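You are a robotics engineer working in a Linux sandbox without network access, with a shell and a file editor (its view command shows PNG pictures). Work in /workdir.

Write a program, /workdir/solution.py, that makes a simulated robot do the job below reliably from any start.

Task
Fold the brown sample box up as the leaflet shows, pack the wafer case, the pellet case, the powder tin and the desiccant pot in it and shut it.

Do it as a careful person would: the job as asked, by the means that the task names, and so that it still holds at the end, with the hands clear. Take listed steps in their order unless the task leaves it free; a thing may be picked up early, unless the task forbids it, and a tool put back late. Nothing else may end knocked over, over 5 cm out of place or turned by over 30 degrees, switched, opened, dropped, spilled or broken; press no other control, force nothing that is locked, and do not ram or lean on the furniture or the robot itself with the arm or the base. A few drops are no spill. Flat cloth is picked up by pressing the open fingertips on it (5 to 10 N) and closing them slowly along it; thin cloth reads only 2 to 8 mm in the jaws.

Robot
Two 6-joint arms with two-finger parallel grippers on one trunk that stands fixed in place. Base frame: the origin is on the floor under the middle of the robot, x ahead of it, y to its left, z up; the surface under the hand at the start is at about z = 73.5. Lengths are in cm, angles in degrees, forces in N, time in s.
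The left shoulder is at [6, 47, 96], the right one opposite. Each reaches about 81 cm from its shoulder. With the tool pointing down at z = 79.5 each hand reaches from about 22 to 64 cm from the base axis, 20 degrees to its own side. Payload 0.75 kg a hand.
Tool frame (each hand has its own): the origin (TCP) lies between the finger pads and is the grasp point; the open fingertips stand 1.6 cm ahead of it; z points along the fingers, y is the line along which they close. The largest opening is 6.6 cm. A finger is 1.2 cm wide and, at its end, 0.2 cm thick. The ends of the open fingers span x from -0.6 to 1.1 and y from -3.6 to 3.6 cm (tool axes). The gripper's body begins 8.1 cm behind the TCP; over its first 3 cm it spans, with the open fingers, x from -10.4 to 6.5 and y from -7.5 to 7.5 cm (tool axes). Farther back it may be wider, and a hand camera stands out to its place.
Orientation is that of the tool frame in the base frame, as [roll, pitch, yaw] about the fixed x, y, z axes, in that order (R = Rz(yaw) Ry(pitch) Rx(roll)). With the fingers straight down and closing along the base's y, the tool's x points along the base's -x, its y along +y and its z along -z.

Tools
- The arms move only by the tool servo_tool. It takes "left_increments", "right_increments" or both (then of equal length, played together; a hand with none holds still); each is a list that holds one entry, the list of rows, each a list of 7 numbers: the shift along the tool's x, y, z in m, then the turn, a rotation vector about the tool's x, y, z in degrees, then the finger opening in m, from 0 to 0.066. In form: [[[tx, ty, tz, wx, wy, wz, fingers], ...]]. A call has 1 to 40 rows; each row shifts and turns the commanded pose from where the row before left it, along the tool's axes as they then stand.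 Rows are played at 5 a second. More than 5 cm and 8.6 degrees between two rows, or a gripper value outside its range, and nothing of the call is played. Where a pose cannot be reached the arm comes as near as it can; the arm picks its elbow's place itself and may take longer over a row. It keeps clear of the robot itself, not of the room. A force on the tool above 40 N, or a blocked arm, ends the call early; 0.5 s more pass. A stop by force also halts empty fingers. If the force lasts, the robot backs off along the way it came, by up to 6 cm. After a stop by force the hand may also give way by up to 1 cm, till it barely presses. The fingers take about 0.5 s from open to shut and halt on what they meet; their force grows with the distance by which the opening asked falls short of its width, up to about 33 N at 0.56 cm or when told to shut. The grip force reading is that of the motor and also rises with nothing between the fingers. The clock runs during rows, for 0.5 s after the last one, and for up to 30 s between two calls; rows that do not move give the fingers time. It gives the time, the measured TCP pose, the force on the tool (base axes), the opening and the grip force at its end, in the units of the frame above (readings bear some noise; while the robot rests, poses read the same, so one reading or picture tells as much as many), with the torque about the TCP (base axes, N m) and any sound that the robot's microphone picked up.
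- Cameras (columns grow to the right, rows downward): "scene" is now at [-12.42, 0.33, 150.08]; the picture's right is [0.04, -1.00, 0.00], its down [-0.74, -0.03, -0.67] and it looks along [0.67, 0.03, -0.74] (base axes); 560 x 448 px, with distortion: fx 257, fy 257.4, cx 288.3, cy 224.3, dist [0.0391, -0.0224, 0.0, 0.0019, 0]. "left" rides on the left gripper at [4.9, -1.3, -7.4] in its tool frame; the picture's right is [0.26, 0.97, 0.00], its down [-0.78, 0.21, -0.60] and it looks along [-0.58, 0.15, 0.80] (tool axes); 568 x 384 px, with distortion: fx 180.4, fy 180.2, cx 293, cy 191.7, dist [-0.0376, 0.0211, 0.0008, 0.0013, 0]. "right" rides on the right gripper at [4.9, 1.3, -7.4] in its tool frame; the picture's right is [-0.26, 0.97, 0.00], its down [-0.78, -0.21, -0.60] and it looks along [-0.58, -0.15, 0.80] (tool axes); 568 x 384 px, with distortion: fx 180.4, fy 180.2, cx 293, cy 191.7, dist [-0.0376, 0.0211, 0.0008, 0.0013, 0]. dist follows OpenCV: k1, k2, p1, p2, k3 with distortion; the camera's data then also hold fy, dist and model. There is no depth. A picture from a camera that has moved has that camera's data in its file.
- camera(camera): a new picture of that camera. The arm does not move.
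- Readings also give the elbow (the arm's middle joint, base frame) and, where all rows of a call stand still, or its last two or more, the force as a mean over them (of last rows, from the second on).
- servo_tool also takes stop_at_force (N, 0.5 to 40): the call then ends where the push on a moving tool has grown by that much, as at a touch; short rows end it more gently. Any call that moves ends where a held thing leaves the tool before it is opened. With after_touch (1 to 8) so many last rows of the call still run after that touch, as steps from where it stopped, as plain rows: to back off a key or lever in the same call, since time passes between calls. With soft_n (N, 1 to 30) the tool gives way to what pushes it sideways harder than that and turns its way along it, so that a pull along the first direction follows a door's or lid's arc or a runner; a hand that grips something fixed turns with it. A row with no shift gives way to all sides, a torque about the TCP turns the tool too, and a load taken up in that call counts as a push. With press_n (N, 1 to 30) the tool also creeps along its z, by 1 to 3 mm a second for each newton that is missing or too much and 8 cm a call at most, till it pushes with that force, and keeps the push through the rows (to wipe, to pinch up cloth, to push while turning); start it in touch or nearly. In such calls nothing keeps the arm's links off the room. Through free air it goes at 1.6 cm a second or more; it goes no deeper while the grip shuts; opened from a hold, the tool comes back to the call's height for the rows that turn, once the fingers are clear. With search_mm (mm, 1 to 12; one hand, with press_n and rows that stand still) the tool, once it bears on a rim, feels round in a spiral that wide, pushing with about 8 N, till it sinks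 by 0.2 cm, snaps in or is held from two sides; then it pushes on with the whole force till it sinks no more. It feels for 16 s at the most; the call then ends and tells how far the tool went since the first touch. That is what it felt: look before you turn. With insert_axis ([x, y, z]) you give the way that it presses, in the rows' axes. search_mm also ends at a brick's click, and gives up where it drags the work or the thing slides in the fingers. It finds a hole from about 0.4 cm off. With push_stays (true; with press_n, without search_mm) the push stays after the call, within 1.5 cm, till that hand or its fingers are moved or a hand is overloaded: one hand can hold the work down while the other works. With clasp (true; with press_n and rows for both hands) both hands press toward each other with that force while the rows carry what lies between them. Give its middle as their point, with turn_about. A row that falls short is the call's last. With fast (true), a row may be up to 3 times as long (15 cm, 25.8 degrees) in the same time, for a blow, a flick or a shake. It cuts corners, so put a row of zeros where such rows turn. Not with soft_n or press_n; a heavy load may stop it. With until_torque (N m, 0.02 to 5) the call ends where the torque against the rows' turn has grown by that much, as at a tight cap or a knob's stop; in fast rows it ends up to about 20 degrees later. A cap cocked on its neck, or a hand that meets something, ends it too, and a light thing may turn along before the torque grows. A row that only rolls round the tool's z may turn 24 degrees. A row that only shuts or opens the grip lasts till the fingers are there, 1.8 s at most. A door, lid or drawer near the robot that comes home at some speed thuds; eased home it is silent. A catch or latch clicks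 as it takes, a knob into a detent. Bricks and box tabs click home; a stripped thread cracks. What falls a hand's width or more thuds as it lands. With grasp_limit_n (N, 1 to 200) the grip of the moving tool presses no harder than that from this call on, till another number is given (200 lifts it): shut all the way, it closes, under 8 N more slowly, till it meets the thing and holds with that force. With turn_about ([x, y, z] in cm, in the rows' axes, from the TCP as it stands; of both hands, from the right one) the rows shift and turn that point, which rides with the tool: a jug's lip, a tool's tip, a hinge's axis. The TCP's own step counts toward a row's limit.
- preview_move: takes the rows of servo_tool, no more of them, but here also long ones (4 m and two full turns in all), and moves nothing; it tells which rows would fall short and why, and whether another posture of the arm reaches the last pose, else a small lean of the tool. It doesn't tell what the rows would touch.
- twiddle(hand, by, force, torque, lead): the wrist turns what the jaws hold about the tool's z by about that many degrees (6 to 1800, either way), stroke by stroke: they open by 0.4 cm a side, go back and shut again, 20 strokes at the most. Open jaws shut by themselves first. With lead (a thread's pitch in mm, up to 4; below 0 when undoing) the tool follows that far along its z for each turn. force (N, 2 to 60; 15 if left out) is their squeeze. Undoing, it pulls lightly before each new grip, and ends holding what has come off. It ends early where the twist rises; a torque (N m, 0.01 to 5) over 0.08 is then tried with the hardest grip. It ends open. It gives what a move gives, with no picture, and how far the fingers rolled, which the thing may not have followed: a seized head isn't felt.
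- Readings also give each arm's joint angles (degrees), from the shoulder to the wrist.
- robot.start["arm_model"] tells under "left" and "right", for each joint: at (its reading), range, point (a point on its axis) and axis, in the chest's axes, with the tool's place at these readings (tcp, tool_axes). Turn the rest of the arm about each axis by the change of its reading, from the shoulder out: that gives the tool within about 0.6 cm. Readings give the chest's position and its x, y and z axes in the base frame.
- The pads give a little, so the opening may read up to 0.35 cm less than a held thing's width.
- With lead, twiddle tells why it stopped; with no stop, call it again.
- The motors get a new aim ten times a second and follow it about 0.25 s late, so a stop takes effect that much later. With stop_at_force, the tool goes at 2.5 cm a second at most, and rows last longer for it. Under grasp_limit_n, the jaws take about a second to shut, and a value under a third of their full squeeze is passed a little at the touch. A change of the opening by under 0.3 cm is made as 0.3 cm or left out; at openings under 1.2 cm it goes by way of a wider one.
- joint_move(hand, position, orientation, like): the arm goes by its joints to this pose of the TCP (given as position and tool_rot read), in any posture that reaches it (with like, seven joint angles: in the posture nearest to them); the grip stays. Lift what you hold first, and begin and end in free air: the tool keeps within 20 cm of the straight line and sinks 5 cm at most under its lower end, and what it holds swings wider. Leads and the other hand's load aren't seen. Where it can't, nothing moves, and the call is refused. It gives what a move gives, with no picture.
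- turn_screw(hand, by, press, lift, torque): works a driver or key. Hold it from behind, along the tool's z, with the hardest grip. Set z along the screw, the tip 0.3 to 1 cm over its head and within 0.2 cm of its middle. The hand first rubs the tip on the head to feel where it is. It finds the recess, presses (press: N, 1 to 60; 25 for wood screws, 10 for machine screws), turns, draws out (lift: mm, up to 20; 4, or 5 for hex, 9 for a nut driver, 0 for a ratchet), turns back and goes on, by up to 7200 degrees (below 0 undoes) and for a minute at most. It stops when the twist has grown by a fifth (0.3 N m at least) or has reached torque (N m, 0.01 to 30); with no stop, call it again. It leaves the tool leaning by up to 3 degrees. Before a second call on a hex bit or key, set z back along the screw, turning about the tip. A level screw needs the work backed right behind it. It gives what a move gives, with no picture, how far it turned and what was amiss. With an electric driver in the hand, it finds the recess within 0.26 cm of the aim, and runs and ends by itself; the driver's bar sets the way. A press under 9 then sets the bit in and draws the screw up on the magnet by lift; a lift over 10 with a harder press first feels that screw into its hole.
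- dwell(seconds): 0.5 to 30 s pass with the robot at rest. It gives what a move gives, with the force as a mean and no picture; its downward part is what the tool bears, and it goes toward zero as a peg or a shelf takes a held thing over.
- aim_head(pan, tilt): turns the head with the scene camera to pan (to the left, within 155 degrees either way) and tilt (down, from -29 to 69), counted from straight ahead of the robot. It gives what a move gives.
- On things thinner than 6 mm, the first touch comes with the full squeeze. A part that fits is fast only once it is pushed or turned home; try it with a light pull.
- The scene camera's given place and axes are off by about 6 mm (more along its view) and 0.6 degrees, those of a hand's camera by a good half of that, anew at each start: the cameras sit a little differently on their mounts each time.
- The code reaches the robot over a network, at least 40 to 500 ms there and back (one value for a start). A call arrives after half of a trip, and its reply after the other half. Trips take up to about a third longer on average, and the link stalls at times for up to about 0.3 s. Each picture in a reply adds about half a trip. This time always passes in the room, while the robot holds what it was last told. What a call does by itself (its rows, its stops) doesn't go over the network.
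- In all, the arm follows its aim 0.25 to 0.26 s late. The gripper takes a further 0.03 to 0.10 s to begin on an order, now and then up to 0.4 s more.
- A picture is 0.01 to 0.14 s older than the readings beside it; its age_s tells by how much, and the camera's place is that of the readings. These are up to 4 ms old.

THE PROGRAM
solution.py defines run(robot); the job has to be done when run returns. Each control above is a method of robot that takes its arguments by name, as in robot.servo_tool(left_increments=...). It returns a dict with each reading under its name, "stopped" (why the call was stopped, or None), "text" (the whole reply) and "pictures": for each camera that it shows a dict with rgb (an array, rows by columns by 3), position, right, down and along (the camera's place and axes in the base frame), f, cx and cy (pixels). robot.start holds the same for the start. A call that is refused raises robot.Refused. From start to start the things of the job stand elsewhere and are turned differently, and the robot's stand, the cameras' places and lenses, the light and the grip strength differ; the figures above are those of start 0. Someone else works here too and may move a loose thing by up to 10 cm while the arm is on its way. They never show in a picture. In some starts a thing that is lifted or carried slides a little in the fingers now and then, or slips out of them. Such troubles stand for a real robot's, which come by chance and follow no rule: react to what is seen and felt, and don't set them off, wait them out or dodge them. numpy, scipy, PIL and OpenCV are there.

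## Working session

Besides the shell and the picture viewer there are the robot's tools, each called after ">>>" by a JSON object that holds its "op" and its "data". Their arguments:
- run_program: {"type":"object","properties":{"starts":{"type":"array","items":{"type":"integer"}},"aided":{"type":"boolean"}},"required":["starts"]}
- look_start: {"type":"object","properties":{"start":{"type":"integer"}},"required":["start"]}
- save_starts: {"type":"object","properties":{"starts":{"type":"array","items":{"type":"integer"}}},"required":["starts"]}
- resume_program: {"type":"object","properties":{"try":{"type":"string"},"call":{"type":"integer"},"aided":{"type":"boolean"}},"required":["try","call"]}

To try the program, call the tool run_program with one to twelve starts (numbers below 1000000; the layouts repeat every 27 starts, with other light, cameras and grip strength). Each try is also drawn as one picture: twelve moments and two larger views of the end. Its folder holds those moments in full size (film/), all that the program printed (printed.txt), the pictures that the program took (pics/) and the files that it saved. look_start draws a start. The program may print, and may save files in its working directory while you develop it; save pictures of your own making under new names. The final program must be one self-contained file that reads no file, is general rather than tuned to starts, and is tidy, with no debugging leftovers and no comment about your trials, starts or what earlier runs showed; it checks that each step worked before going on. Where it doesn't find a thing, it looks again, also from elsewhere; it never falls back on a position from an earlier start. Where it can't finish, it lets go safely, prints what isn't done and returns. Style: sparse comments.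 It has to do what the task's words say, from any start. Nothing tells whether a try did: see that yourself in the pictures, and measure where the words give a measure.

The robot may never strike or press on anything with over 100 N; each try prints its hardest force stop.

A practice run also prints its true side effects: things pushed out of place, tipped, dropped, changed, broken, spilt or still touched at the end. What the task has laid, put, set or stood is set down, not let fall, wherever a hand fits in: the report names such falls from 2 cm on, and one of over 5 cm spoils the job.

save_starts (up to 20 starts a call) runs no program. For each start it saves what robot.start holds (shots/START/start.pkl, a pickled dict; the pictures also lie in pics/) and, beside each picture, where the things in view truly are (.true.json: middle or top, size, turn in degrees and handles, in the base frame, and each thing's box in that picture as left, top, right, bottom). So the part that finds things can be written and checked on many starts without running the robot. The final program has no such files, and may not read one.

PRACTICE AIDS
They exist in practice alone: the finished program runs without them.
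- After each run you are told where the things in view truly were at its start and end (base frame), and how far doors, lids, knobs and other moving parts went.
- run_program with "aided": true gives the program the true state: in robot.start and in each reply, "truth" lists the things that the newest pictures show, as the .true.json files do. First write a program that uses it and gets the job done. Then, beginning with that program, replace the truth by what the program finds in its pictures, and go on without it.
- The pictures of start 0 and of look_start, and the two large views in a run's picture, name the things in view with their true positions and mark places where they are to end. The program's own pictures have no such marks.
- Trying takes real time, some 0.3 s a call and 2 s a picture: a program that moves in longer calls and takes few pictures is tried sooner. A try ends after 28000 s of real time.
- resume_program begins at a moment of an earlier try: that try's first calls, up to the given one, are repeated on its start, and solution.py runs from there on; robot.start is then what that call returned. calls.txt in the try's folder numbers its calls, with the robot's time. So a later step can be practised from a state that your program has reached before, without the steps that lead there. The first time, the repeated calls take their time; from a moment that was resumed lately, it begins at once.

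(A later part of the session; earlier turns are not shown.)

```bash
cd /workdir; cat job.py | head -520
```

```text
# ---------------------------------------------------------------- at the table

# For the calibration: how far the camera swings outward, the hand tilts back and outward, and its height.
SURVEY = ((20, 0, 10, 16), (0, -5, 35, 8), (-15, 25, 5, 7), (45, -15, -5, 9),
          (90, 25, 10, 7), (100, -22, 28, 8), (80, 0, 0, 11), (30, 10, 25, 6))
NAMES = {-1: 'near ', 1: 'far '}


def anywhere(name, low=.1, high=110):
    return [{name: a} for a in np.arange(low, high, 9)]


class Bench:
    """The hands, the eyes and the box. The `fore` hand works at the box's front, the `aft` hand at its lid."""

    def __init__(self, robot):
        self.robot, self.body = robot, Body(robot)
        self.eyes, self.move = Eyes(self.body), self.body.move
        self.box, self.doubts, self.tries = None, [], 0

    def axes(self):
        return self.box.axes.T[:2]

    def across(self, arm, lean=0., tilt=0.):
        """Hand axes that close across the box and lean to the arm's own end of it."""
        U, V = self.axes()
        return hand(U, tilt, V if arm is self.aft else -V, lean)

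    def along(self, arm, tilt):
        """Hand axes that close along the box and tilt to the arm's own end of it."""
        U, V = self.axes()
        return hand(V if arm is self.aft else -V, tilt, -U, 0)

    def handy(self, v, span):
        """The u, within `span`, at which the arms reach the box best at v."""
        return np.clip(42 - self.box.at(0, v)[0], -span, span)

    def rise(self, arm, height):
        p = arm.aimed()[0]
        return [Way(rows=2)] * bool(arm.push.any()) + [Way([p[0], p[1], max(p[2], TABLE + height)], give=35)]

    def withdraw(self, arm):
        """Takes a hand up and to its own end of the box. A raised far side is best seen from right above it."""
        v = -12 if arm is self.fore else 30 if self.box.angle['front'] > 78 else 24
        above = self.doubts and 'far side' in self.doubts[0][0] and (self.box.angle['far side'] > 7 or self.tries)
        spot = self.box.at(8 if above else self.handy(v, 3) - 2, v, 12)
        return arm, self.rise(arm, 11) + [Way(spot, self.along(arm, 22), step=4.5, give=35)]

    def part(self):
        self.move(self.withdraw(self.fore), self.withdraw(self.aft), grasp_limit_n=200)
        self.body.settle()

    def aside(self):
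        self.move(*[(arm, self.rise(arm, 14) + [Way([32, arm.shoulder[1], 96], DOWN, 6.6, step=4.5, give=30)])
                    for arm in self.body.arms], grasp_limit_n=200)
        self.body.settle()

    def let_go(self):
        """Eases off, opens the fingers and backs out along them."""
        plans = []
        for arm in self.body.arms:
            p, R = arm.aimed()
            back = 7 * R[:, 2] * (p[2] < TABLE + 20)
            plans.append((arm, [Way(rows=2), Way(gap=arm.opening + 1.5, rows=2), Way(p - back, step=2, give=40)]))
        self.move(*plans)

    def scenes(self):
        """Pictures of the table with the hands aside: straight on, then with the head turned to either side."""
        self.aside()
        yield self.eyes.take(self.eyes.head)[0]
        pan, tilt = self.robot.start['head pan, tilt']
        for swing in 20, -20:
            self.body.call('aim_head', pan=pan + swing, tilt=tilt)
            view = self.eyes.take(self.eyes.head)[0]
            self.body.call('aim_head', pan=pan, tilt=tilt)
            yield view

    def find_box(self):
        for scene in self.scenes():
            if self.box and self.eyes.follow(self.box, [scene], self.doubts, .8):
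                return scene
            found = self.eyes.search(scene, self.box, self.doubts[0] if self.doubts else [])
            if self.eyes.follow(found, [scene], self.doubts):
                self.box = found
                self.fore, self.aft = (self.body.right, self.body.left)[::found.lid]
                return scene
        raise Failed('the box is not to be seen')

    def look(self, expected=()):
        self.box.angle.update(expected)
        if not self.eyes.follow(self.box, self.eyes.take(*self.eyes.holders), self.doubts):
            raise Failed('the box is not where it was')
        return self.box.angle

    def survey(self, swing, back, out, height):
        plans = []
        for arm, v in (self.fore, -9), (self.aft, 21):
            R = turn([arm.sign * out, -back, 0]) @ rz(arm.sign * swing) @ DOWN
            sight = R @ [-.25, 0, 1]
            best = self.box.at(self.handy(v, 6), v) + sight / sight[2] * height
            for p in np.linspace(best, [40, -28 * arm.sign, best[2]], 11):
                if arm.reach(p, R, give=0) is not None:
                    break
            plans.append((arm, [Way(p, R, 6.6, step=4.5)]))
        self.move(*plans)
        return self.eyes.take(*self.body.arms)

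    def calibrate(self):
        """Learns where the hands and cameras truly are, from many views of the flat blank."""
        self.box = None
        self.find_box()
        before = self.box.corners()
        views = [view for pose in SURVEY for view in self.survey(*pose)]
        views.append(self.find_box())
        if np.abs(self.box.corners() - before).max() > .4:
            return False
        share = self.eyes.fit(self.box, views, (4, 3, 2, 1.2, .7, .4, .25, .25), learn=True)
        for arm in self.body.arms:
            self.eyes.sight_fingers(arm, [view for view in views if view.holder is arm])
        self.edge = bare_table(views[-1])[2]
        return share > .8

    def place(self, work):
        """Where the box lies best within both arms' reach for a piece of work."""
        x, y, yaw = {'near side': (np.clip(self.edge + 15.5, 43, 48), -3, 0),
                     'far side': (39.2, -6.2, -5),
                     'walls': (41.5, -6.2, -5),
                     'far wing': (41.5, -12.5, 8),
                     'near wing': (np.clip(self.edge + 14.3, 44, 47.3), -16.5, 0),
                     'packing': (42, -4, 0)}[work]
        return Box(x, y * self.box.lid, yaw * self.box.lid, self.box.lid)

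    def prop(self, arm, u, v, tilt, force=18):
        """Bears down on the card with shut fingers."""
        at = self.box.at
        return arm, self.rise(arm, 9) + [Way(at(u, v, 9), self.along(arm, tilt), 0, give=30), Way(rows=2),
                                         Way(at(u, v, 1.5), give=30), Way(at(u, v, CARD + .1), step=.5),
                                         Way(push=-force * UP, rows=4)]

    def shift(self, work, within=1.):
        """Slides the box to its place under two fingertips. An arm that pushes outward jams if it bears hard."""
        goal = self.place(work)
        for _ in range(3):
            if max(np.linalg.norm(goal.at(0, v) - self.box.at(0, v)) for v in (-8, 22)) < within:
                return
            holds = [(arm, self.handy(v, 4), v) for arm, v in ((self.fore, -1 if self.box.angle['front'] else -10.5),
                                                               (self.aft, 20))]
            self.move(*[self.prop(arm, u, v, 17, 7) for arm, u, v in holds])
            boxes = [Box(*pose, goal.lid) for pose in np.linspace(self.box.pose, goal.pose, 6)]
            plans = []
            for arm, u, v in holds:
                path = [box.at(u, v, arm.tip()[2] - TABLE) for box in boxes]
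                pull = (path[-1] - path[0]) / max(np.linalg.norm(path[-1] - path[0]), 1)
                push = (7 - 3 * pull @ unit(path[0] - arm.shoulder)) * (.6 * pull - UP)
                plans.append((arm, [Way(p, self.along(arm, 17), push=push, rows=2, give=30) for p in path] +
                              [Way(push=push, rows=2)]))
            self.move(*plans)
            self.box.pose = goal.pose.copy()
            self.part()
            self.look()


# ---------------------------------------------------------------- folding

FRONT = [dict(front=f, top=t, inner=i) for f, t, i in (
    (.1, .1, .1), (.1, 4, 8), (20, 4, 7), (35, 5, 7), (37, 33, 6), (45, 45, 25), (50, 45, 60), (90, 88, 92))]
LID = [dict(back=b, lid=a) for b, a in (
    (.1, .1), (10, 3), (17, 2), (26, 2), (42, 4), (46, 25), (46, 46), (65, 55), (80, 65), (88, 80), (90, 90))]


def side_states(s):
    """A side that stands up has been bent right over, and so has pressed its ears outward."""
    return [{NAMES[s] + 'side': a, NAMES[s] + 'front ear': ear, NAMES[s] + 'back ear': ear}
            for a in np.arange(.1, 100, 9) for ear in ((-1, -11, -21, -31) if a > 60 else (0,))]


def rest(angle):
    """The angle that a crease springs back to."""
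    return .555 * angle - 4.2


class Folding(Bench):
    def pinch_up(self, arm, squeeze, hinge, out, side, length, angle):
        """One finger stands beside a flat flap's crease, the other takes it by its edge, and the hand tips over."""
        hinge, out, side = self.box.at(*hinge), self.box.axes @ [*out, 0], self.box.axes @ [*side, 0]
        gap, press = min(6.6, length + 2.2), -21 * UP
        R, beside = hand(out, 5.5, side, 0), hinge + (length + .45) * out
        outer, inner = finger(R, out, gap), finger(R, -out, gap)
        self.move((arm, self.rise(arm, 7) + [Way(beside + 7 * UP, R, gap, point=outer),
                                             Way(beside + 1.6 * UP, point=outer),
                                             Way(beside + .8 * UP, step=.4, point=outer)]), grasp_limit_n=200)
        arm.trim()
        self.move((arm, [Way(beside, step=.3, point=outer), Way(push=press, rows=4, point=outer)]))

        # The outer fingertip has to skim the table, to meet an edge that is so thin.
        table, tilt = arm.tip(outer), -.5
        foot = table - gap * out + CARD * UP
        for _ in range(4):
            self.move((arm, [Way(foot, hand(out, tilt, side, 0), push=press, rows=3, point=inner)]))
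            foot, excess = arm.tip(inner), arm.tip(outer)[2] - table[2] - .07
            if abs(excess) < .05:
                break
            tilt += atan2(excess, gap)
        self.move((arm, [Way(gap=length - .5, push=press), Way(push=press, rows=5)]), grasp_limit_n=squeeze)
        inner = finger(R, -out, arm.opening)
        foot, last = arm.tip(inner), -atan2(length * sin(angle), arm.opening - length + length * cos(angle))
        for tilt, rows in zip(np.linspace(tilt, last, 7)[1:], (4, 3, 3, 3, 3, 3)):
            self.move((arm, [Way(foot, hand(out, tilt, side, 0), push=press - 4 * out, rows=rows, point=inner)]))
            if arm.grip < 2:
                break
        held, foot = arm.grip > 2, arm.tip(inner)
        self.move((arm, [Way(push=press / 4, rows=2, point=inner), Way(gap=length + 1.6, point=inner),
                         Way(foot + UP + .4 * out, point=inner), Way(foot + 3 * UP + 1.5 * out, rows=2, point=inner)]))
        return held

    def start_flap(self, arm, started, *where):
        """Creases a flat flap, so that its edge stays off the table; `started` is how it then stands."""
        for squeeze in 9, 7, 11:
            if sum(self.box.angle[name] for name in started) > 7:
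                break
            held = self.pinch_up(arm, squeeze, *where)
            self.part()
            self.look(started if held else ())
        return sum(self.box.angle[name] for name in started) > 7

    def go_under(self, arm, edge, out, R, gap, low=0.):
        """Brings the outer fingertip near a raised edge, and gives the ways that take it underneath."""
        outer, spot = finger(R, out, gap), edge - (.7 * (edge[2] - TABLE) - low) * UP
        beside = spot + 1.2 * out
        self.move((arm, [Way(beside + 6 * UP, R, gap, point=outer), Way(beside + 1.5 * UP, point=outer),
                         Way(beside + .7 * UP, step=.4, point=outer)]))
        arm.trim()
        return [Way(beside, step=.35, point=outer), Way(spot - .7 * out, push=-1.5 * out, step=.5, point=outer)]

    def sweep(self, arm, name, hinge, out, side, length, top, more, early, late):
        """Bends a started flap over to `top` degrees, with `more` force at the last; the hand's tilt and lean go
        from `early` to `late`."""
        hinge, out, side = self.box.at(*hinge), self.box.axes @ [*out, 0], self.box.axes @ [*side, 0]
        R, S = (hand(out, tilt, side, lean) for tilt, lean in (early, late))
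        start, low = min(self.box.angle[name], 40), .45 * sin(early[1])
        gap = 4 * (start < 40)
        outer = finger(R, out, gap)

        def arc(a, force, R=None, step=.6, r=length - 1.15):
            normal = cos(a) * UP - sin(a) * out
            return Way(hinge + (.12 + low * abs(cos(a))) * UP + r * (cos(a) * out + sin(a) * UP) - .12 * normal, R,
                       push=force * normal, step=step, point=outer)
        ways = self.go_under(arm, hinge + length * (cos(start) * out + sin(start) * UP), out, R, gap, low)
        self.move((arm, ways + [arc(22, 3, step=.5, r=length - .9), arc(38, 4), arc(60, 4, S)]))
        self.move((arm, [arc(a, 5) for a in np.linspace(60, top - 24, 6)[1:]] +
                   [arc(top, 5 + more, step=.4), arc(top, 5 + more)]), firm=True)
        back = [arc(a, force, step=1.5) for a, force in zip(np.linspace(top, rest(top) - 25, 5)[1:], (2, 1, 0, 0))]
        self.move((arm, back + [Way(back[-1].p + 5 * UP, point=outer)]))

    def fold_flap(self, arm, name, prop, pinch_at, hinge, out, side, length, top, more, early, late):
        """Starts a flap if it lies flat, then bends it far enough over to stand by itself; gives its angle."""
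        if not self.start_flap(arm, {name: 14}, pinch_at, out, side, length, 37):
            return 0
        A = self.box.axes
        over = self.box.at(*np.add(hinge, np.multiply(out, length - 1)), 7)
        self.move((arm, [Way(over, hand(A @ [*out, 0], early[0], A @ [*side, 0], early[1]))]))
        self.move(self.prop(self.aft if arm is self.fore else self.fore, *prop))
        self.sweep(arm, name, hinge, out, side, length, top, more, early, late)
        self.move(self.withdraw(arm))
        self.part()
        return self.look(min(self.doubts[0], key=lambda state: abs(state[name] - rest(top - 8))))[name]

    def fold_side(self, s):
        name = NAMES[s] + 'side'
        self.doubts = [side_states(s)]
        self.shift(name)
        tilts = ((22, 28), (10, 25)) if s > 0 else ((26, 5), (5, 15))
        return self.fold_flap(self.fore, name, (-2 * s, 5, 35), (8.1 * s, -5.5), (8.1 * s, -4.5), (s, 0), (0, -1),
                              4.85, 156, 13, *tilts) > 68

    def fold_wing(self, s):
        name = NAMES[s] + 'wing'
        self.doubts = [anywhere(name)]
        self.shift(name)
        tilts = ((22, 28), (10, 28)) if s > 0 else ((26, 10), (8, 20))
        return self.fold_flap(self.aft, name, (-2.5 * s, 16.5, 22, 22), (7.75 * s, 23), (7.75 * s, 23), (s, 0), (0, 1),
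                              3.95, 178, 7, *tilts) > 88 - 2 * self.tries

    def fold_lid_flap(self):
        """Leaves the flap short of square, so that its spring holds the lid shut."""
        self.doubts = [anywhere('flap')]
        self.shift('near wing', 2)
        return self.fold_flap(self.aft, 'flap', (0, 15, 22, 22), (-3, 26.7), (-3, 26.7), (0, 1), (-1, 0),
                              3.98, 110, 0, (30, 0), (28, 0)) > 46

    def fold_ear(self, arm, s, top):
        end, name = (1, NAMES[s] + 'back ear') if arm is self.aft else (-1, NAMES[s] + 'front ear')
        side = {NAMES[s] + 'side': max(self.box.angle[NAMES[s] + 'side'], 80)}
        start = 50 if self.box.angle[name] > 70 else -60

        def spot(a):
            return self.box.on(name, [s * 11.1, end * 11.4, -.5], **side, **{name: a})
        ways = self.rise(arm, 8) + [Way(spot(start) + 5 * UP, self.across(arm, 30, -15 if s > 0 else 0), 0),
                                    Way(spot(start), step=1.5)]
        self.move((arm, ways + [Way(spot(a), step=1.2) for a in np.arange(top, start, -21)[::-1]]))
        self.move((arm, [Way(spot(a), step=2) for a in np.linspace(150, 65, 5)] + [Way(spot(65) + 5 * UP)]))
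        self.box.angle[name] = 84

    def nudge(self, s):
        """Takes up the slack that folding the ears has left in a side's crease."""
        name = NAMES[s] + 'side'

        def spot(a, clear=.4):
            return self.box.on(name, [s * 12, -4.5, -clear], **{name: a})
        self.move((self.fore, self.rise(self.fore, 8) + [
            Way(spot(55, 2.6) + 5 * UP, self.across(self.fore, 25, -6 * s), 0), Way(spot(55, 2.6) + UP, step=1.5),
            Way(spot(75), step=1.5), Way(spot(97), step=.6), Way(spot(65, 1), step=1), Way(spot(65, 1) + 5 * UP)]))

    def fold_ears(self, which):
        names = {s: NAMES[s] + which + ' ear' for s in (1, -1)}
        self.doubts = [anywhere(side + 'side', 55, 100) for side in NAMES.values()]
        self.doubts += [anywhere(name, -36.1, 100) for name in names.values()]
        self.shift('walls', 1.5)
        back = which == 'back'
        self.move(self.prop(self.fore, 0, -5, 35) if back else self.prop(self.aft, 0, 3.3, 35))
        for s, name in names.items():
            if self.box.angle[name] < 60:
                self.fold_ear(self.aft if back else self.fore, s, 170)
                if not back:
                    self.nudge(s)
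        self.part()
        angle = self.look()
        return min(angle[name] for name in names.values()) >= 60

    def brace(self):
        """Clamps the near side and bears down, which holds the box and stops the front wall."""
        arm, at = self.aft, self.box.at
        self.move((arm, self.rise(arm, 9) + [
            Way(at(-10, 2, 8), self.across(arm, 32, -15), 5), Way(at(-8.9, 1, 2.8), step=1.5),
            Way(at(-8.4, .5, 1.3), gap=3, rows=2), Way(gap=0, rows=6), Way(rows=2),
            Way(at(-8.2, .5, .6), push=-18 * UP, rows=4)]), grasp_limit_n=25)

    def stand_side(self):
        arm = self.aft
        self.move((arm, [Way(self.box.at(-8.1, .5, .6), self.across(arm, 32, 1), push=arm.push, rows=6)]))

    def on_wall(self, front, top, inner, tilt, gap, force, towards=1, r=3.4, clear=0., step=.8):
        """A fingertip on the outer face of the inner wall, r from its crease."""
        V, R, a = self.axes()[1], self.along(self.fore, tilt), front + top + inner
        return Way(self.box.on('inner', [3.5, -13.2 - r, -.25 - clear], front=front, top=top, inner=inner), R, gap,
                   force * (cos(a) * UP + sin(a) * V), step=step, point=finger(R, towards * V, gap))

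    def raise_front(self):
        """Lifts the front wall by the inner wall's edge, and creases the wall's top.

        A short lever sees to it that the top's crease gives, and not the inner wall's beside it."""
        arm, at, V = self.fore, self.box.at, self.axes()[1]

        def push(front, top, force, gap=6.6, r=1.6, **options):
            return self.on_wall(front, top, 11, 32, gap, force, -1, r, **options)
        ways = self.go_under(arm, self.box.on('inner', [3.5, -17.8, -CARD / 2]), -V, self.along(arm, 32), 4)
        self.move((arm, ways + [push(8, 2, 1, 4, 3.6), push(24, 3, 1, 4, 2.8), push(45, 4, 1.5, 5), push(78, 6, 2)]))
        self.stand_side()
        self.move((arm, [push(90, 20, 6, step=.4), push(90, 52, 7, step=.4)]))
        self.move((arm, [push(90, 72, 8, step=.3), push(89, 92, 9, step=.3), push(89, 92, 9)]))
        self.move((arm, [push(88, 55, 1), push(75, 40, 0, step=1.2), push(36, 36, 0, clear=1, step=1.5),
                         push(36, 36, 0, r=6.5, clear=1, step=2), Way(at(3.5, -18, 10))]))

    def roll_front(self):
        """Rolls the inner wall over the ears and down, till the fingers are astride the double wall."""
        arm, push = self.fore, self.on_wall
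        self.move((arm, [push(40, 30, 10, 42, 4.5, 0, clear=2, step=2), push(47, 40, 10, 42, 4.5, 0),
                         push(70, 50, 12, 40, 5, 2), push(88, 55, 15, 32, 6, 4)]), grasp_limit_n=200)
        for way in push(88, 80, 20, 20, 6, 6), push(85, 90, 35, 10, 5, 7), push(87, 90, 58, 3, 3.2, 7):
            self.move((arm, [way]))

    def roll_again(self):
        """The same for an inner wall that is bent already: the fingers hold it open till the front wall is up.

        Else it would drag an ear inward and stay stuck on it."""
        arm, V, front = self.fore, self.axes()[1], self.box.angle['front']

        def push(front, r, tilt, gap, inward, down=0, back=0):
            R = self.along(arm, tilt)
            return Way(self.box.on('front', [3.5, -7.68 - r, -.15], front=front) - back * R[:, 2], R, gap,
                       inward * V - down * UP, step=2 if back else .6, rows=3, point=finger(R, -V, gap))
        self.move((arm, [push(front - 14, 3.8, 22, 6.6, 0, back=7), push(front - 14, 3.8, 22, 6.6, 0, back=.2),
                         push(front, 4, 20, 4.2, 1), push(90, 4.6, 12, 3.8, 7)]), grasp_limit_n=200)
        for way in (push(90, 4.6, 12, 6.6, 7), push(90, 4.6, 55, 6.6, 7), push(90, 2.8, 44, 5, 5),
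                    push(88, 2.4, 16, 4.6, 2, 5), push(87, 2.1, 3, 3.2, 0, 6)):
            self.move((arm, [way]))

    def seat_front(self):
        """Squeezes the double wall by its foot, and presses it down till its tabs click into their slots.

        The inner wall goes down if the outer pad slips, or else as the hand tilts."""
        arm, at, V, heard = self.fore, self.box.at, self.axes()[1], self.body.clicks
        R, lift, press = self.along(arm, 0), 2 * V + 3 * UP, 2 * V - 22 * UP
        if arm.opening > 2.8:      # the inner wall may be stuck on the ears, and only a squeeze takes it past them
            self.move((arm, [Way(at(3.5, -7.1, 2.4), R, 1.3, -5 * UP, rows=6), Way(push=-5 * UP, rows=2)]))
        for squeeze, tilt in (14, 0), (200, -15), (200, -15):
            if arm.opening > 3 or self.body.clicks >= heard + 2:
                break
            if arm.opening > 1.3:
                self.move((arm, [Way(at(3.5, -6.8, .9), R, 2.8, rows=2, step=.6)]))
            self.move((arm, [Way(at(3.5, -7.33, 1), R, 0, 2 * V, rows=4), Way(at(3.5, -7.33, 1.7), push=lift, rows=3),
                             Way(push=lift, rows=2)]), grasp_limit_n=200)
            if arm.opening < 1.3:
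                self.move((arm, [Way(at(3.5, -7.33, .8), push=press, rows=6),
                                 Way(R=self.along(arm, tilt), push=press, rows=6, point=np.zeros(3))]),
                          firm=True, grasp_limit_n=squeeze)
        self.move((arm, [Way(push=-4 * UP, rows=2), Way(gap=arm.opening + 2, rows=4), Way(at(3.5, -7.33, 8))]))

    def locked(self):
        angle = self.box.angle
        return angle['front'] > 78 and angle['top'] + angle['inner'] > 150

    def lock_front(self):
        arm, locked = self.fore, self.locked()
        self.doubts = [FRONT] + [anywhere(side + 'side', 45, 100) for side in NAMES.values()]
        if self.box.angle['front'] < 12:
            self.shift('walls', 1.5)
            if not self.start_flap(arm, FRONT[1], (0, -13.2), (0, -1), (-1, 0), 4.6, 42):
                return False
        self.move((arm, [Way(self.box.at(3.5, -19, 10), self.along(arm, 32))]))
        self.brace()
        rolled = self.tries > 0 and self.box.angle['top'] + self.box.angle['inner'] > 70
        if self.box.angle['top'] < 20 and not rolled:
            self.raise_front()
            if self.look(FRONT[4])['front'] < 25:
                return False
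        else:
            self.stand_side()
        if locked:
            self.move((arm, [Way(self.box.at(3.5, -7.33, 9), self.along(arm, 0), 2.6),
                             Way(self.box.at(3.5, -7.33, 3), step=1)]))
        elif rolled:
            self.roll_again()
        else:
            self.move((arm, [Way(self.box.at(3.5, -19, 7), self.along(arm, 40))]))
            self.roll_front()
        self.seat_front()
        if self.body.clicks or locked:
            self.move((arm, [Way(self.box.at(1.5, -7.15, 7), self.across(arm, 3), 5),
                             Way(self.box.at(1.5, -7.15, 5), step=.5),
                             Way(push=-24 * UP, rows=6), Way(push=-24 * UP, rows=2)]), firm=True)
        self.move(self.withdraw(arm))
        self.move((self.aft, [Way(rows=2), Way(gap=3, rows=2), Way(self.box.at(-8.1, 3, 9))]))
        self.part()
        self.look({**FRONT[-1], 'near side': 88, 'far side': 88})
        return self.locked() and (self.body.clicks >= 2 or locked)

    def lean_on_ridge(self):
        at, V = self.box.at, self.axes()[1]
        self.move((self.fore, self.rise(self.fore, 8) + [
            Way(at(0, -7, 7.5), self.along(self.fore, 46), 0), Way(at(0, -6.5, 6), step=1),
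            Way(at(0, -6.5, 5.1), step=.4), Way(push=2 * V - 16 * UP, rows=4)]))

    def tuck_ears(self):
        """Bends the back ears square, now that the sides are firm, to make way for the back wall."""
        self.doubts = []
        if not self.box.angle['back']:
            self.shift('packing')
        self.lean_on_ridge()
        for s in 1, -1:
            self.fold_ear(self.aft, s, 173)
        self.part()
        self.look()
        return True

    def on_lid(self, back, lid, tilt, gap, r, force, clear=0., step=1.2):
        """The lower fingertip on the outer face of the lid, r from its crease."""
        V, R, a = self.axes()[1], self.along(self.aft, tilt), back + lid
        return Way(self.box.on('lid', [-2, 12.4 + r, -.25 - clear], back=back, lid=lid), R, gap,
                   force * (cos(a) * UP - sin(a) * V), step=step, point=finger(R, V, gap))

    def lift_lid(self):
        """Lifts the lid by its near wing, so that it stays off the table."""
        arm, V = self.aft, self.axes()[1]

        def spot(a):
            return self.box.on('near wing', [-9.4, 21.5, 0], back=.78 * a, lid=.22 * a, **{'near wing': 93})
        lift = [Way(spot(a), self.across(arm, 10 - a / 2, 4), push=1.5 * UP, step=1) for a in (10, 25, 40, 52)]
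        self.move((arm, [Way(spot(0) + 8 * UP, self.across(arm, 10, 4), 3), Way(spot(0), step=1.5),
                         Way(gap=0, rows=4), Way(rows=2), *lift]), grasp_limit_n=8)
        self.move((arm, [Way(spot(22), self.across(arm, 0, 4), step=1.5), Way(gap=3, rows=2),
                         Way(spot(22) + 7 * UP - 2 * V), Way(self.box.at(0, 31, 15), self.along(arm, 30))]))

    def take_lid(self):
        """Ways that get the raised end of the lid between the aft hand's fingers, and push it half way up."""
        back, lid = self.box.angle['back'], self.box.angle['lid']
        return ([self.on_lid(back, lid, 40, 6.6, r, 0, 1, 2.5) for r in (22, 12.8)] +
                [self.on_lid(a, 9, 42, 6.6, 12.6, 1) for a in np.arange(54, back + 6, -15)[::-1]])

    def raise_back(self):
        at, V, fore, aft, push = self.box.at, self.axes()[1], self.fore, self.aft, self.on_lid
        self.doubts = [LID]
        self.move((fore, [Way(at(0, -7.33, 9), self.along(fore, -3), 2.6), Way(at(0, -7.33, 3.6), step=1.5),
                          Way(gap=0, rows=4), Way(rows=2), Way(push=3 * V - 15 * UP, rows=4)]), grasp_limit_n=30)
        if self.box.angle['back'] + self.box.angle['lid'] < 10:
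            self.lift_lid()
            self.look(LID[1])
        if self.box.angle['back'] + self.box.angle['lid'] >= 10:
            self.move((aft, self.take_lid() + [push(73, 13, 42, 6.6, 12.6, 1), push(89, 16, 42, 6.6, 12.6, 1)]),
                      grasp_limit_n=200)
            self.move((aft, [push(68, 12, 40, 6.6, 13, 0, step=2), push(41, 3, 40, 6.6, 13, 0, 1, 2),
                             push(41, 3, 40, 6.6, 22, 0, 1, 2)]))
            self.box.angle.update(LID[4])
        self.move((fore, [Way(rows=2), Way(gap=2.6, rows=2)]))
        self.part()
        return self.look()['back'] > 20

    def astride(self, lid, flap, r, force, gap=None, tilt=None, clear=0., step=1.):
        """One fingertip on the lid, r from its crease, the other on the flap."""
        V = self.axes()[1]
        top = self.box.on('lid', [1.5, 12.4 + r, -.15], back=89, lid=lid)
        span = top - self.box.on('flap', [1.5, 29.5, -.15], back=89, lid=lid, flap=flap)
        gap = np.linalg.norm(span) if gap is None else gap
        R = self.along(self.fore, atan2(span[2], span @ V) if tilt is None else tilt)
        return Way(top + clear * (UP - V / 7), R, gap, force[0] * V - force[1] * UP, step=step, point=finger(R, V, gap))

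    def swing_lid(self):
        """The aft hand swings the lid over and hands it to the fore hand, then stands behind the back wall."""
```

```bash
cd /workdir; sed -n 520,830p job.py
```

```text
        """The aft hand swings the lid over and hands it to the fore hand, then stands behind the back wall."""
        at, V, fore, aft, push, pinch = self.box.at, self.axes()[1], self.fore, self.aft, self.on_lid, self.astride
        back, lid = self.box.angle['back'], self.box.angle['lid']
        self.lean_on_ridge()
        if lid < 25:
            self.move((aft, self.take_lid() + [push(70, 12, 46, 6.6, 12.5, 1.5), push(89, 18, 54, 6.6, 12.2, 1.5),
                                               push(90, 38, 57, 6.6, 11.5, 1.5), push(90, 46, 57, 0, 10.5, 1.5)]))
        else:      # a lid that has been down is too limp to take the back wall along
            arc = [push(a, lid, 55, 0, .8, 2) for a in (back, 70, 90)]
            self.move((aft, [push(back, lid, 55, 0, .8, 0, 7, 3), *arc, Way(push=-V - 7 * UP, rows=3)]))
        self.move((fore, [Way(rows=2), Way(at(0, -7.5, 7), step=1), Way(at(0, -11, 8)),
                          Way(at(1.5, -12, 16), self.along(fore, 20)), pinch(55, 73, 12.3, (0, 0), 6.6, 12, 4, 2.5)]))
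        if lid < 25:
            self.move((aft, [push(90, 55, 55, 0, 10.3, 1.8)]))
        self.move((fore, [pinch(55, 73, 12.3, (0, 1), 6.6, 12), pinch(64, 73, 12.3, (0, 1.5), 6.6, 12)]))
        self.move((aft, [push(90, 55, 55, 0, 9 if lid < 25 else 1, 0, 1.5),
                         Way(at(1.5, 11, 9), self.along(aft, 40), step=2), Way(at(1.5, 10, 3.6), step=2),
                         Way(at(1.5, 8.1, 3.6), push=-V, step=.5)]))

    def tuck_flap(self):
        """Bends the flap in from above, and lowers the lid till the flap's end is behind the front wall."""
        arm, V, pinch = self.fore, self.axes()[1], self.astride
        for more in 0, 1, 2:
            self.move((arm, [pinch(62, 60, 12.2, (0, 1.5), gap, -3 - 5 * more) for gap in (6.6, 6.6, 4.3, 4.3)]),
                      grasp_limit_n=200)
            bent = pinch(63, 110 + 8 * more, 11.8, (2, 2), step=.25)
            self.move((arm, [pinch(62, 60, 12.2, (0, 1.5)), pinch(62, 85, 12, (1.5, 2), step=.3), bent]),
                      (self.aft, [Way(push=-V, rows=3), Way(self.box.at(1.5, 8.1, 3.6), push=-2 * V, rows=5)]))
            bent.p = bent.p + V * np.clip((bent.p - arm.tip(bent.point)) @ V, 0, .9)
            self.move((arm, [bent, pinch(70, 114 + 8 * more, 11.7, (2, 3), step=.5),
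                             pinch(80, 110 + 8 * more, 11.6, (2, 3), step=.5)]))
            if arm.grip < 5 and np.linalg.norm(arm.tip() - arm.aimed()[0]) < 1.1:
                return self.move((arm, [pinch(82, 90, 11.6, (1, 3), 4.2, 18), pinch(84, 90, 11.6, (0, 4), 4.2, 0)]))
        raise Failed('the flap does not go in')

    def shut_lid(self):
        self.doubts, press = [LID], self.astride
        if self.box.angle['back'] + self.box.angle['lid'] < 155:
            self.swing_lid()
            self.tuck_flap()
        else:
            self.move((self.fore, [press(84, 90, 11.6, (0, 0), 3.4, 0, 4, 3)]))
        self.move((self.fore, [press(85, 90, 11.6, (0, 4), 3.4, 0), press(91, 90, 11.6, (0, 8), 3.4, 0, step=.4),
                               press(91, 90, 11.6, (0, 8), 3.4, 0)]))
        self.move((self.fore, [Way(rows=2), Way(self.box.at(0, -10, 13))]),
                  (self.aft, [Way(rows=2), Way(self.box.at(0, 16, 11))]))
        self.part()
        angle = self.look({**LID[-1], 'flap': 85})
        return angle['back'] + angle['lid'] > 175 - self.tries


# ---------------------------------------------------------------- packing

GRIP = TIP - [0, 0, .7]
SLOTS = ((-2.8, 3.7), (3.2, 3.7), (-2.8, -2.3), (3.2, -2.3))


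class Packing(Bench):
    def __init__(self, robot):
        super().__init__(robot)
        self.spots, self.yaws, self.packed = {}, {}, {}
        self.mistaken = {name: [] for name in THINGS}

    def sight(self, view, name, centre, half, least, scale=.1):
        """Looks for a thing in a picture, and notes where it is."""
        others = [spot for other, spot in self.spots.items() if other != name]
        score, spot, yaw = find_thing(view, self.box, name, centre, half, others + self.mistaken[name], scale)
        if score > least:
            self.spots[name], self.yaws[name] = spot, yaw
        return score > least

    def sweeps(self):
        """Pictures of the table from the hands, and the point that each one is aimed at."""
        for arm in self.body.arms:
            for x, y in (36, 55), (50, 45), (52, 24), (36, 26), (45, 8):
                spot = np.array([x, -arm.sign * y, TABLE + 16])
                self.move((arm, [Way(spot, rz(atan2(*(spot - arm.shoulder)[1::-1])) @ DOWN, 6.6, step=4.5, give=30)]))
                yield self.eyes.take(arm)[0], spot + [5, 0, 0]
            self.aside()

    def take_stock(self, scene):
        """Finds the things that are still to pack."""
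        self.table = bare_table(scene)
        missing = [name for name in THINGS if name not in self.packed]
        boxed = {name: self.spots[name] for name in missing if name in self.spots and self.inside(name)}
        for name in missing:
            self.spots.pop(name, None)
        for view in itertools.chain([scene], itertools.islice(self.scenes(), 1, None)):
            missing = [name for name in missing if not self.sight(view, name, (51, 2), (24, 62), .42, .2)]
            if not missing:
                return
        for view, centre in self.sweeps():
            missing = [name for name in missing if not self.sight(view, name, centre, (18, 14), .48)]
            if not missing:
                return self.aside()
        for name in missing:
            if name not in boxed:
                self.mistaken[name] = []
                raise Failed('the %s is not to be seen' % name)
            self.spots[name] = boxed[name]

    def grip(self, name, arm, direct):
        """The handiest hand axes to take a thing with; if it goes `direct` into the box, upright and by its width."""
        spot, (length, width) = self.spots[name], THINGS[name][:2]
        home = atan2(*(arm.shoulder - spot)[1::-1])
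        step = 30 if not width else 180 if direct and length != width else 90
        walls = [p for p in self.box.rim() if p[2] > TABLE + 1]
        grips = []
        for lean in (10, 14, 18) if direct else range(5, 41, 5):
            for swing in wrap(np.arange(0, 360, step) + (self.yaws[name] - home if width else 0)):
                side, across = rz(home + swing).T[:2]
                R = hand(across, 0, side, lean)
                if abs(swing) < 95 and arm.reach(self.hold(spot, R) - .3 * (UP + side), R, GRIP, 0) is not None:
                    tips = spot + np.outer([-4, 4], across)
                    room = min([np.linalg.norm((tips - p)[:, :2], axis=1).min() - 3 * (n in THINGS)
                                for n, p in [*self.spots.items(), *enumerate(walls)] if n != name], default=9)
                    grips.append((abs(swing) / 60 + abs(lean - self.lean(arm)) / 10 + 3 * max(1.5 - room, 0), R))
        return min(grips, key=lambda g: g[0])[1] if grips else None

    @staticmethod
    def hold(spot, R):
        """Where the grip goes for a thing that stands on the table."""
        return np.array([spot[0], spot[1], TABLE + 1.15 + .45 * np.hypot(*R[:2, 2])])

    def lean(self, arm):
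        return 18 if arm is self.aft else 10

    def plan(self, name, packing):
        """The arm and hand axes to take a thing with, and whether it can go into the box like that."""
        arms = self.body.arms[::1 if sum(p[1] > self.spots[name][1] for p in self.spots.values()) < 2 else -1]
        for arm, direct in itertools.product(arms, (packing, False)):
            R = self.grip(name, arm, direct)
            if R is not None:
                return arm, R, direct
        raise Failed('the %s is out of reach' % name)

    def approach(self, name, packing):
        """Hovers over a thing till the hand's own picture has it where it was thought to be."""
        last = None
        for _ in range(4):
            arm, R, direct = self.plan(name, packing)
            if last not in (None, arm):
                self.aside()
            spot, yaw, last = self.spots[name], self.yaws[name], arm
            self.move((arm, self.rise(arm, 10) + [Way(self.hold(spot, R) + 9 * UP, R, 6.6, step=4.5, point=GRIP),
                                                  Way(self.hold(spot, R) + 6.5 * UP, point=GRIP)]))
            view = self.eyes.take(arm)[0]
            if not (self.sight(view, name, spot, (12, 12), .45) or self.sight(view, name, spot, (3, 3), .33)):
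                self.mistaken[name] = self.mistaken[name][-1:] + [spot]
                raise Failed('the %s is not where it was' % name)
            plan, moved = self.plan(name, packing), np.linalg.norm(self.spots[name] - spot)
            if plan[0] is arm and moved < 1.5 and np.linalg.norm(rotvec(plan[1] @ R.T)) < 25:
                break
        self.mistaken[name] = []
        return plan

    def holds(self, arm, name):
        return any(size and abs(arm.opening + .15 - size) < .55 for size in THINGS[name][:2])

    def carry(self, name, arm, R, goal, S, height):
        """Takes a thing up and sets it down at `goal`, turned to the hand axes S; it goes low where it can."""
        def way(p=None, R=None, **options):
            return Way(p, R, point=GRIP, give=6, **options)

        def set_down(p):
            self.move((arm, [way(p + UP, step=1.5), way(p, push=-3 * UP, step=.4), way(push=-3 * UP)]))
            held = self.holds(arm, name)
            self.move((arm, [way(gap=arm.opening + .8, rows=2), Way(p + 7 * UP, step=1.5, point=GRIP)]))
            return held
        start = self.hold(self.spots[name], R)
        self.move((arm, [way(start + 3 * UP, R, step=2), way(start, step=1), way(),
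                         way(gap=(THINGS[name][1] or THINGS[name][0]) - 1.5, rows=4), way(rows=2)]), grasp_limit_n=12)
        if not self.holds(arm, name):
            raise Failed('the fingers missed the %s' % name)
        path = np.linspace(start, goal, 25)
        walls = np.array([p for p in self.box.rim() if p[2] > TABLE + 1] + [[0, 0, 0]])
        near = np.linalg.norm((path[:, None] - walls)[..., :2], axis=2).min(1) < 9
        climb = max(near.argmax() - 2, 0) if near.any() else 24
        swing = atan2(*(goal - arm.shoulder)[1::-1]) - atan2(*(start - arm.shoulder)[1::-1])
        half = rz(swing * climb / 24) @ turn(rotvec(rz(-swing) @ S @ R.T) * climb / 24) @ R
        try:
            self.move((arm, [way(start + 3.2 * UP, step=2), way(path[climb] + 3.2 * UP, half),
                             way(path[climb] + height * UP), way(goal + height * UP, S)]), laden=True)
            if not self.holds(arm, name) or not set_down(goal):
                raise Failed('the %s slipped' % name)
        except Failed:
            if arm.grip > 3 and self.holds(arm, name):
                here = arm.aimed(GRIP)[0]
                self.move((arm, [Way([*here[:2], start[2] + height], point=GRIP),
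                                 Way(start + height * UP, R, point=GRIP)]))
                set_down(start)
            raise
        finally:
            self.spots[name][:2] = arm.tip(GRIP)[:2]

    def clearance(self, spots):
        """How far spots lie outside all that the box and the fingers are yet to pass over."""
        boxes = [self.box]
        if not self.box.angle['front']:
            boxes += map(self.place, ('near side', 'far side', 'walls'))
        corners = np.vstack([box.corners() for box in boxes] + [self.place('packing').corners()] +
                            [self.place('walls').at(3.5, -22)] * (not self.locked()))
        hull = ConvexHull(corners[:, :2]).equations
        return (np.asarray(spots)[..., :2] @ hull[:, :2].T + hull[:, 2]).max(-1)

    def park(self, name, arm, R):
        """Moves a thing to a bare spot that is out of the way and within easy reach."""
        spots, room, _ = self.table
        spot, reach = self.spots[name], np.linalg.norm((spots - arm.shoulder)[:, :2], axis=1)
        others = [np.linalg.norm((spots - p)[:, :2], axis=1) for other, p in self.spots.items() if other != name]
        lack = np.maximum([7 - self.clearance(spots), 6 - room, 10 - np.min(others, 0), reach - 50, 35 - reach,
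                           35 - spots[:, 0]], 0).sum(0)
        goal = spots[(30 * lack + np.linalg.norm((spots - spot)[:, :2], axis=1)).argmin()]
        S = rz(wrap(atan2(*(arm.shoulder - goal)[1::-1]) - atan2(R[1, 0], R[0, 0]))) @ R
        self.carry(name, arm, R, self.hold(goal, R), S, 7.5 if self.box.angle['near side'] else 3.2)

    def make_room(self):
        """Clears the things out of the box's way."""
        for _ in range(8):
            self.take_stock(self.find_box())
            crowding = [name for name in THINGS if name not in self.packed and not self.inside(name)
                        and self.clearance(self.spots[name]) < 4.5]
            if not crowding:
                return True
            name = max(crowding, key=lambda name: self.clearance(self.spots[name]))
            arm, R, _ = self.approach(name, False)
            self.park(name, arm, R)

    def inside(self, name):
        u, v, _ = (self.spots[name] - self.box.at(0, 0)) @ self.box.axes
        return self.locked() and abs(u) < 6.5 and abs(v) < 6

    def pack(self, name):
        self.doubts = []
        free = set(SLOTS) - set(self.packed.values())
        if not self.inside(name):
            arm, R, direct = self.approach(name, True)
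            if not direct:
                self.park(name, arm, R)
                return False
            wide = (THINGS[name][1] or THINGS[name][0]) > 4
            slot = min(free, key=lambda s: 2 * ((s[1] > 0) != (arm is self.aft)) + ((s[0] < 0) != wide))
            self.move(self.withdraw(self.aft if arm is self.fore else self.fore))
            goal = self.hold(self.box.at(*slot), R) + CARD * UP
            self.carry(name, arm, R, goal, self.across(arm, self.lean(arm)), 6.5)
        self.move(*[(arm, self.rise(arm, 10) + [Way(self.box.at(-2, v, 10), self.along(arm, 22), 6.6)])
                    for arm, v in ((self.fore, -10), (self.aft, 12))])
        self.look()
        if self.inside(name):
            self.packed[name] = min(free, key=lambda s: np.linalg.norm(self.box.at(*s) - self.spots[name]))
        return name in self.packed


# ---------------------------------------------------------------- the job

class Job(Folding, Packing):
    def regroup(self, step):
        """Gets clear after a mishap, and sees afresh how things stand."""
        self.let_go()
        if step not in (self.calibrate, self.make_room):
            self.make_room()
            self.part()
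            self.look()

    def until(self, step, *arguments):
        """Repeats a step till its own check is met."""
        upset = False
        for self.tries in range(7):
            try:
                if upset:
                    self.regroup(step)
                upset = False
                if step(*arguments):
                    return True
            except Failed as trouble:
                upset = True
                print('Trying again:', trouble)
        return False

    def ready(self):
        self.part()
        return bool(self.look())

    def run(self):
        steps = [('find the blank', self.calibrate), ('make room', self.make_room), ('get ready', self.ready),
                 ('fold the near side up', self.fold_side, -1), ('fold the far side up', self.fold_side, 1),
                 ('fold the back ears in', self.fold_ears, 'back'), ('fold the front ears in', self.fold_ears, 'front'),
                 ('lock the front wall', self.lock_front),
                 ('fold the far wing up', self.fold_wing, 1), ('fold the near wing up', self.fold_wing, -1),
                 ('fold the flap up', self.fold_lid_flap), ('square the back ears', self.tuck_ears),
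                 *[('pack the ' + name, self.pack, name)
                   for name in ('wafer case', 'pellet case', 'powder tin', 'desiccant pot')],
                 ('raise the back wall', self.raise_back), ('shut the lid', self.shut_lid)]
        while steps and self.until(*steps[0][1:]):
            steps.pop(0)
        try:
            if steps:
                self.let_go()
            self.aside()
        except Failed as trouble:
            steps.append(('take the hands away (%s)' % trouble,))
        print('Not done: ' + '; '.join(step[0] for step in steps) if steps else 'The box is folded, packed and shut.')


def run(robot):
    Job(robot).run()
```

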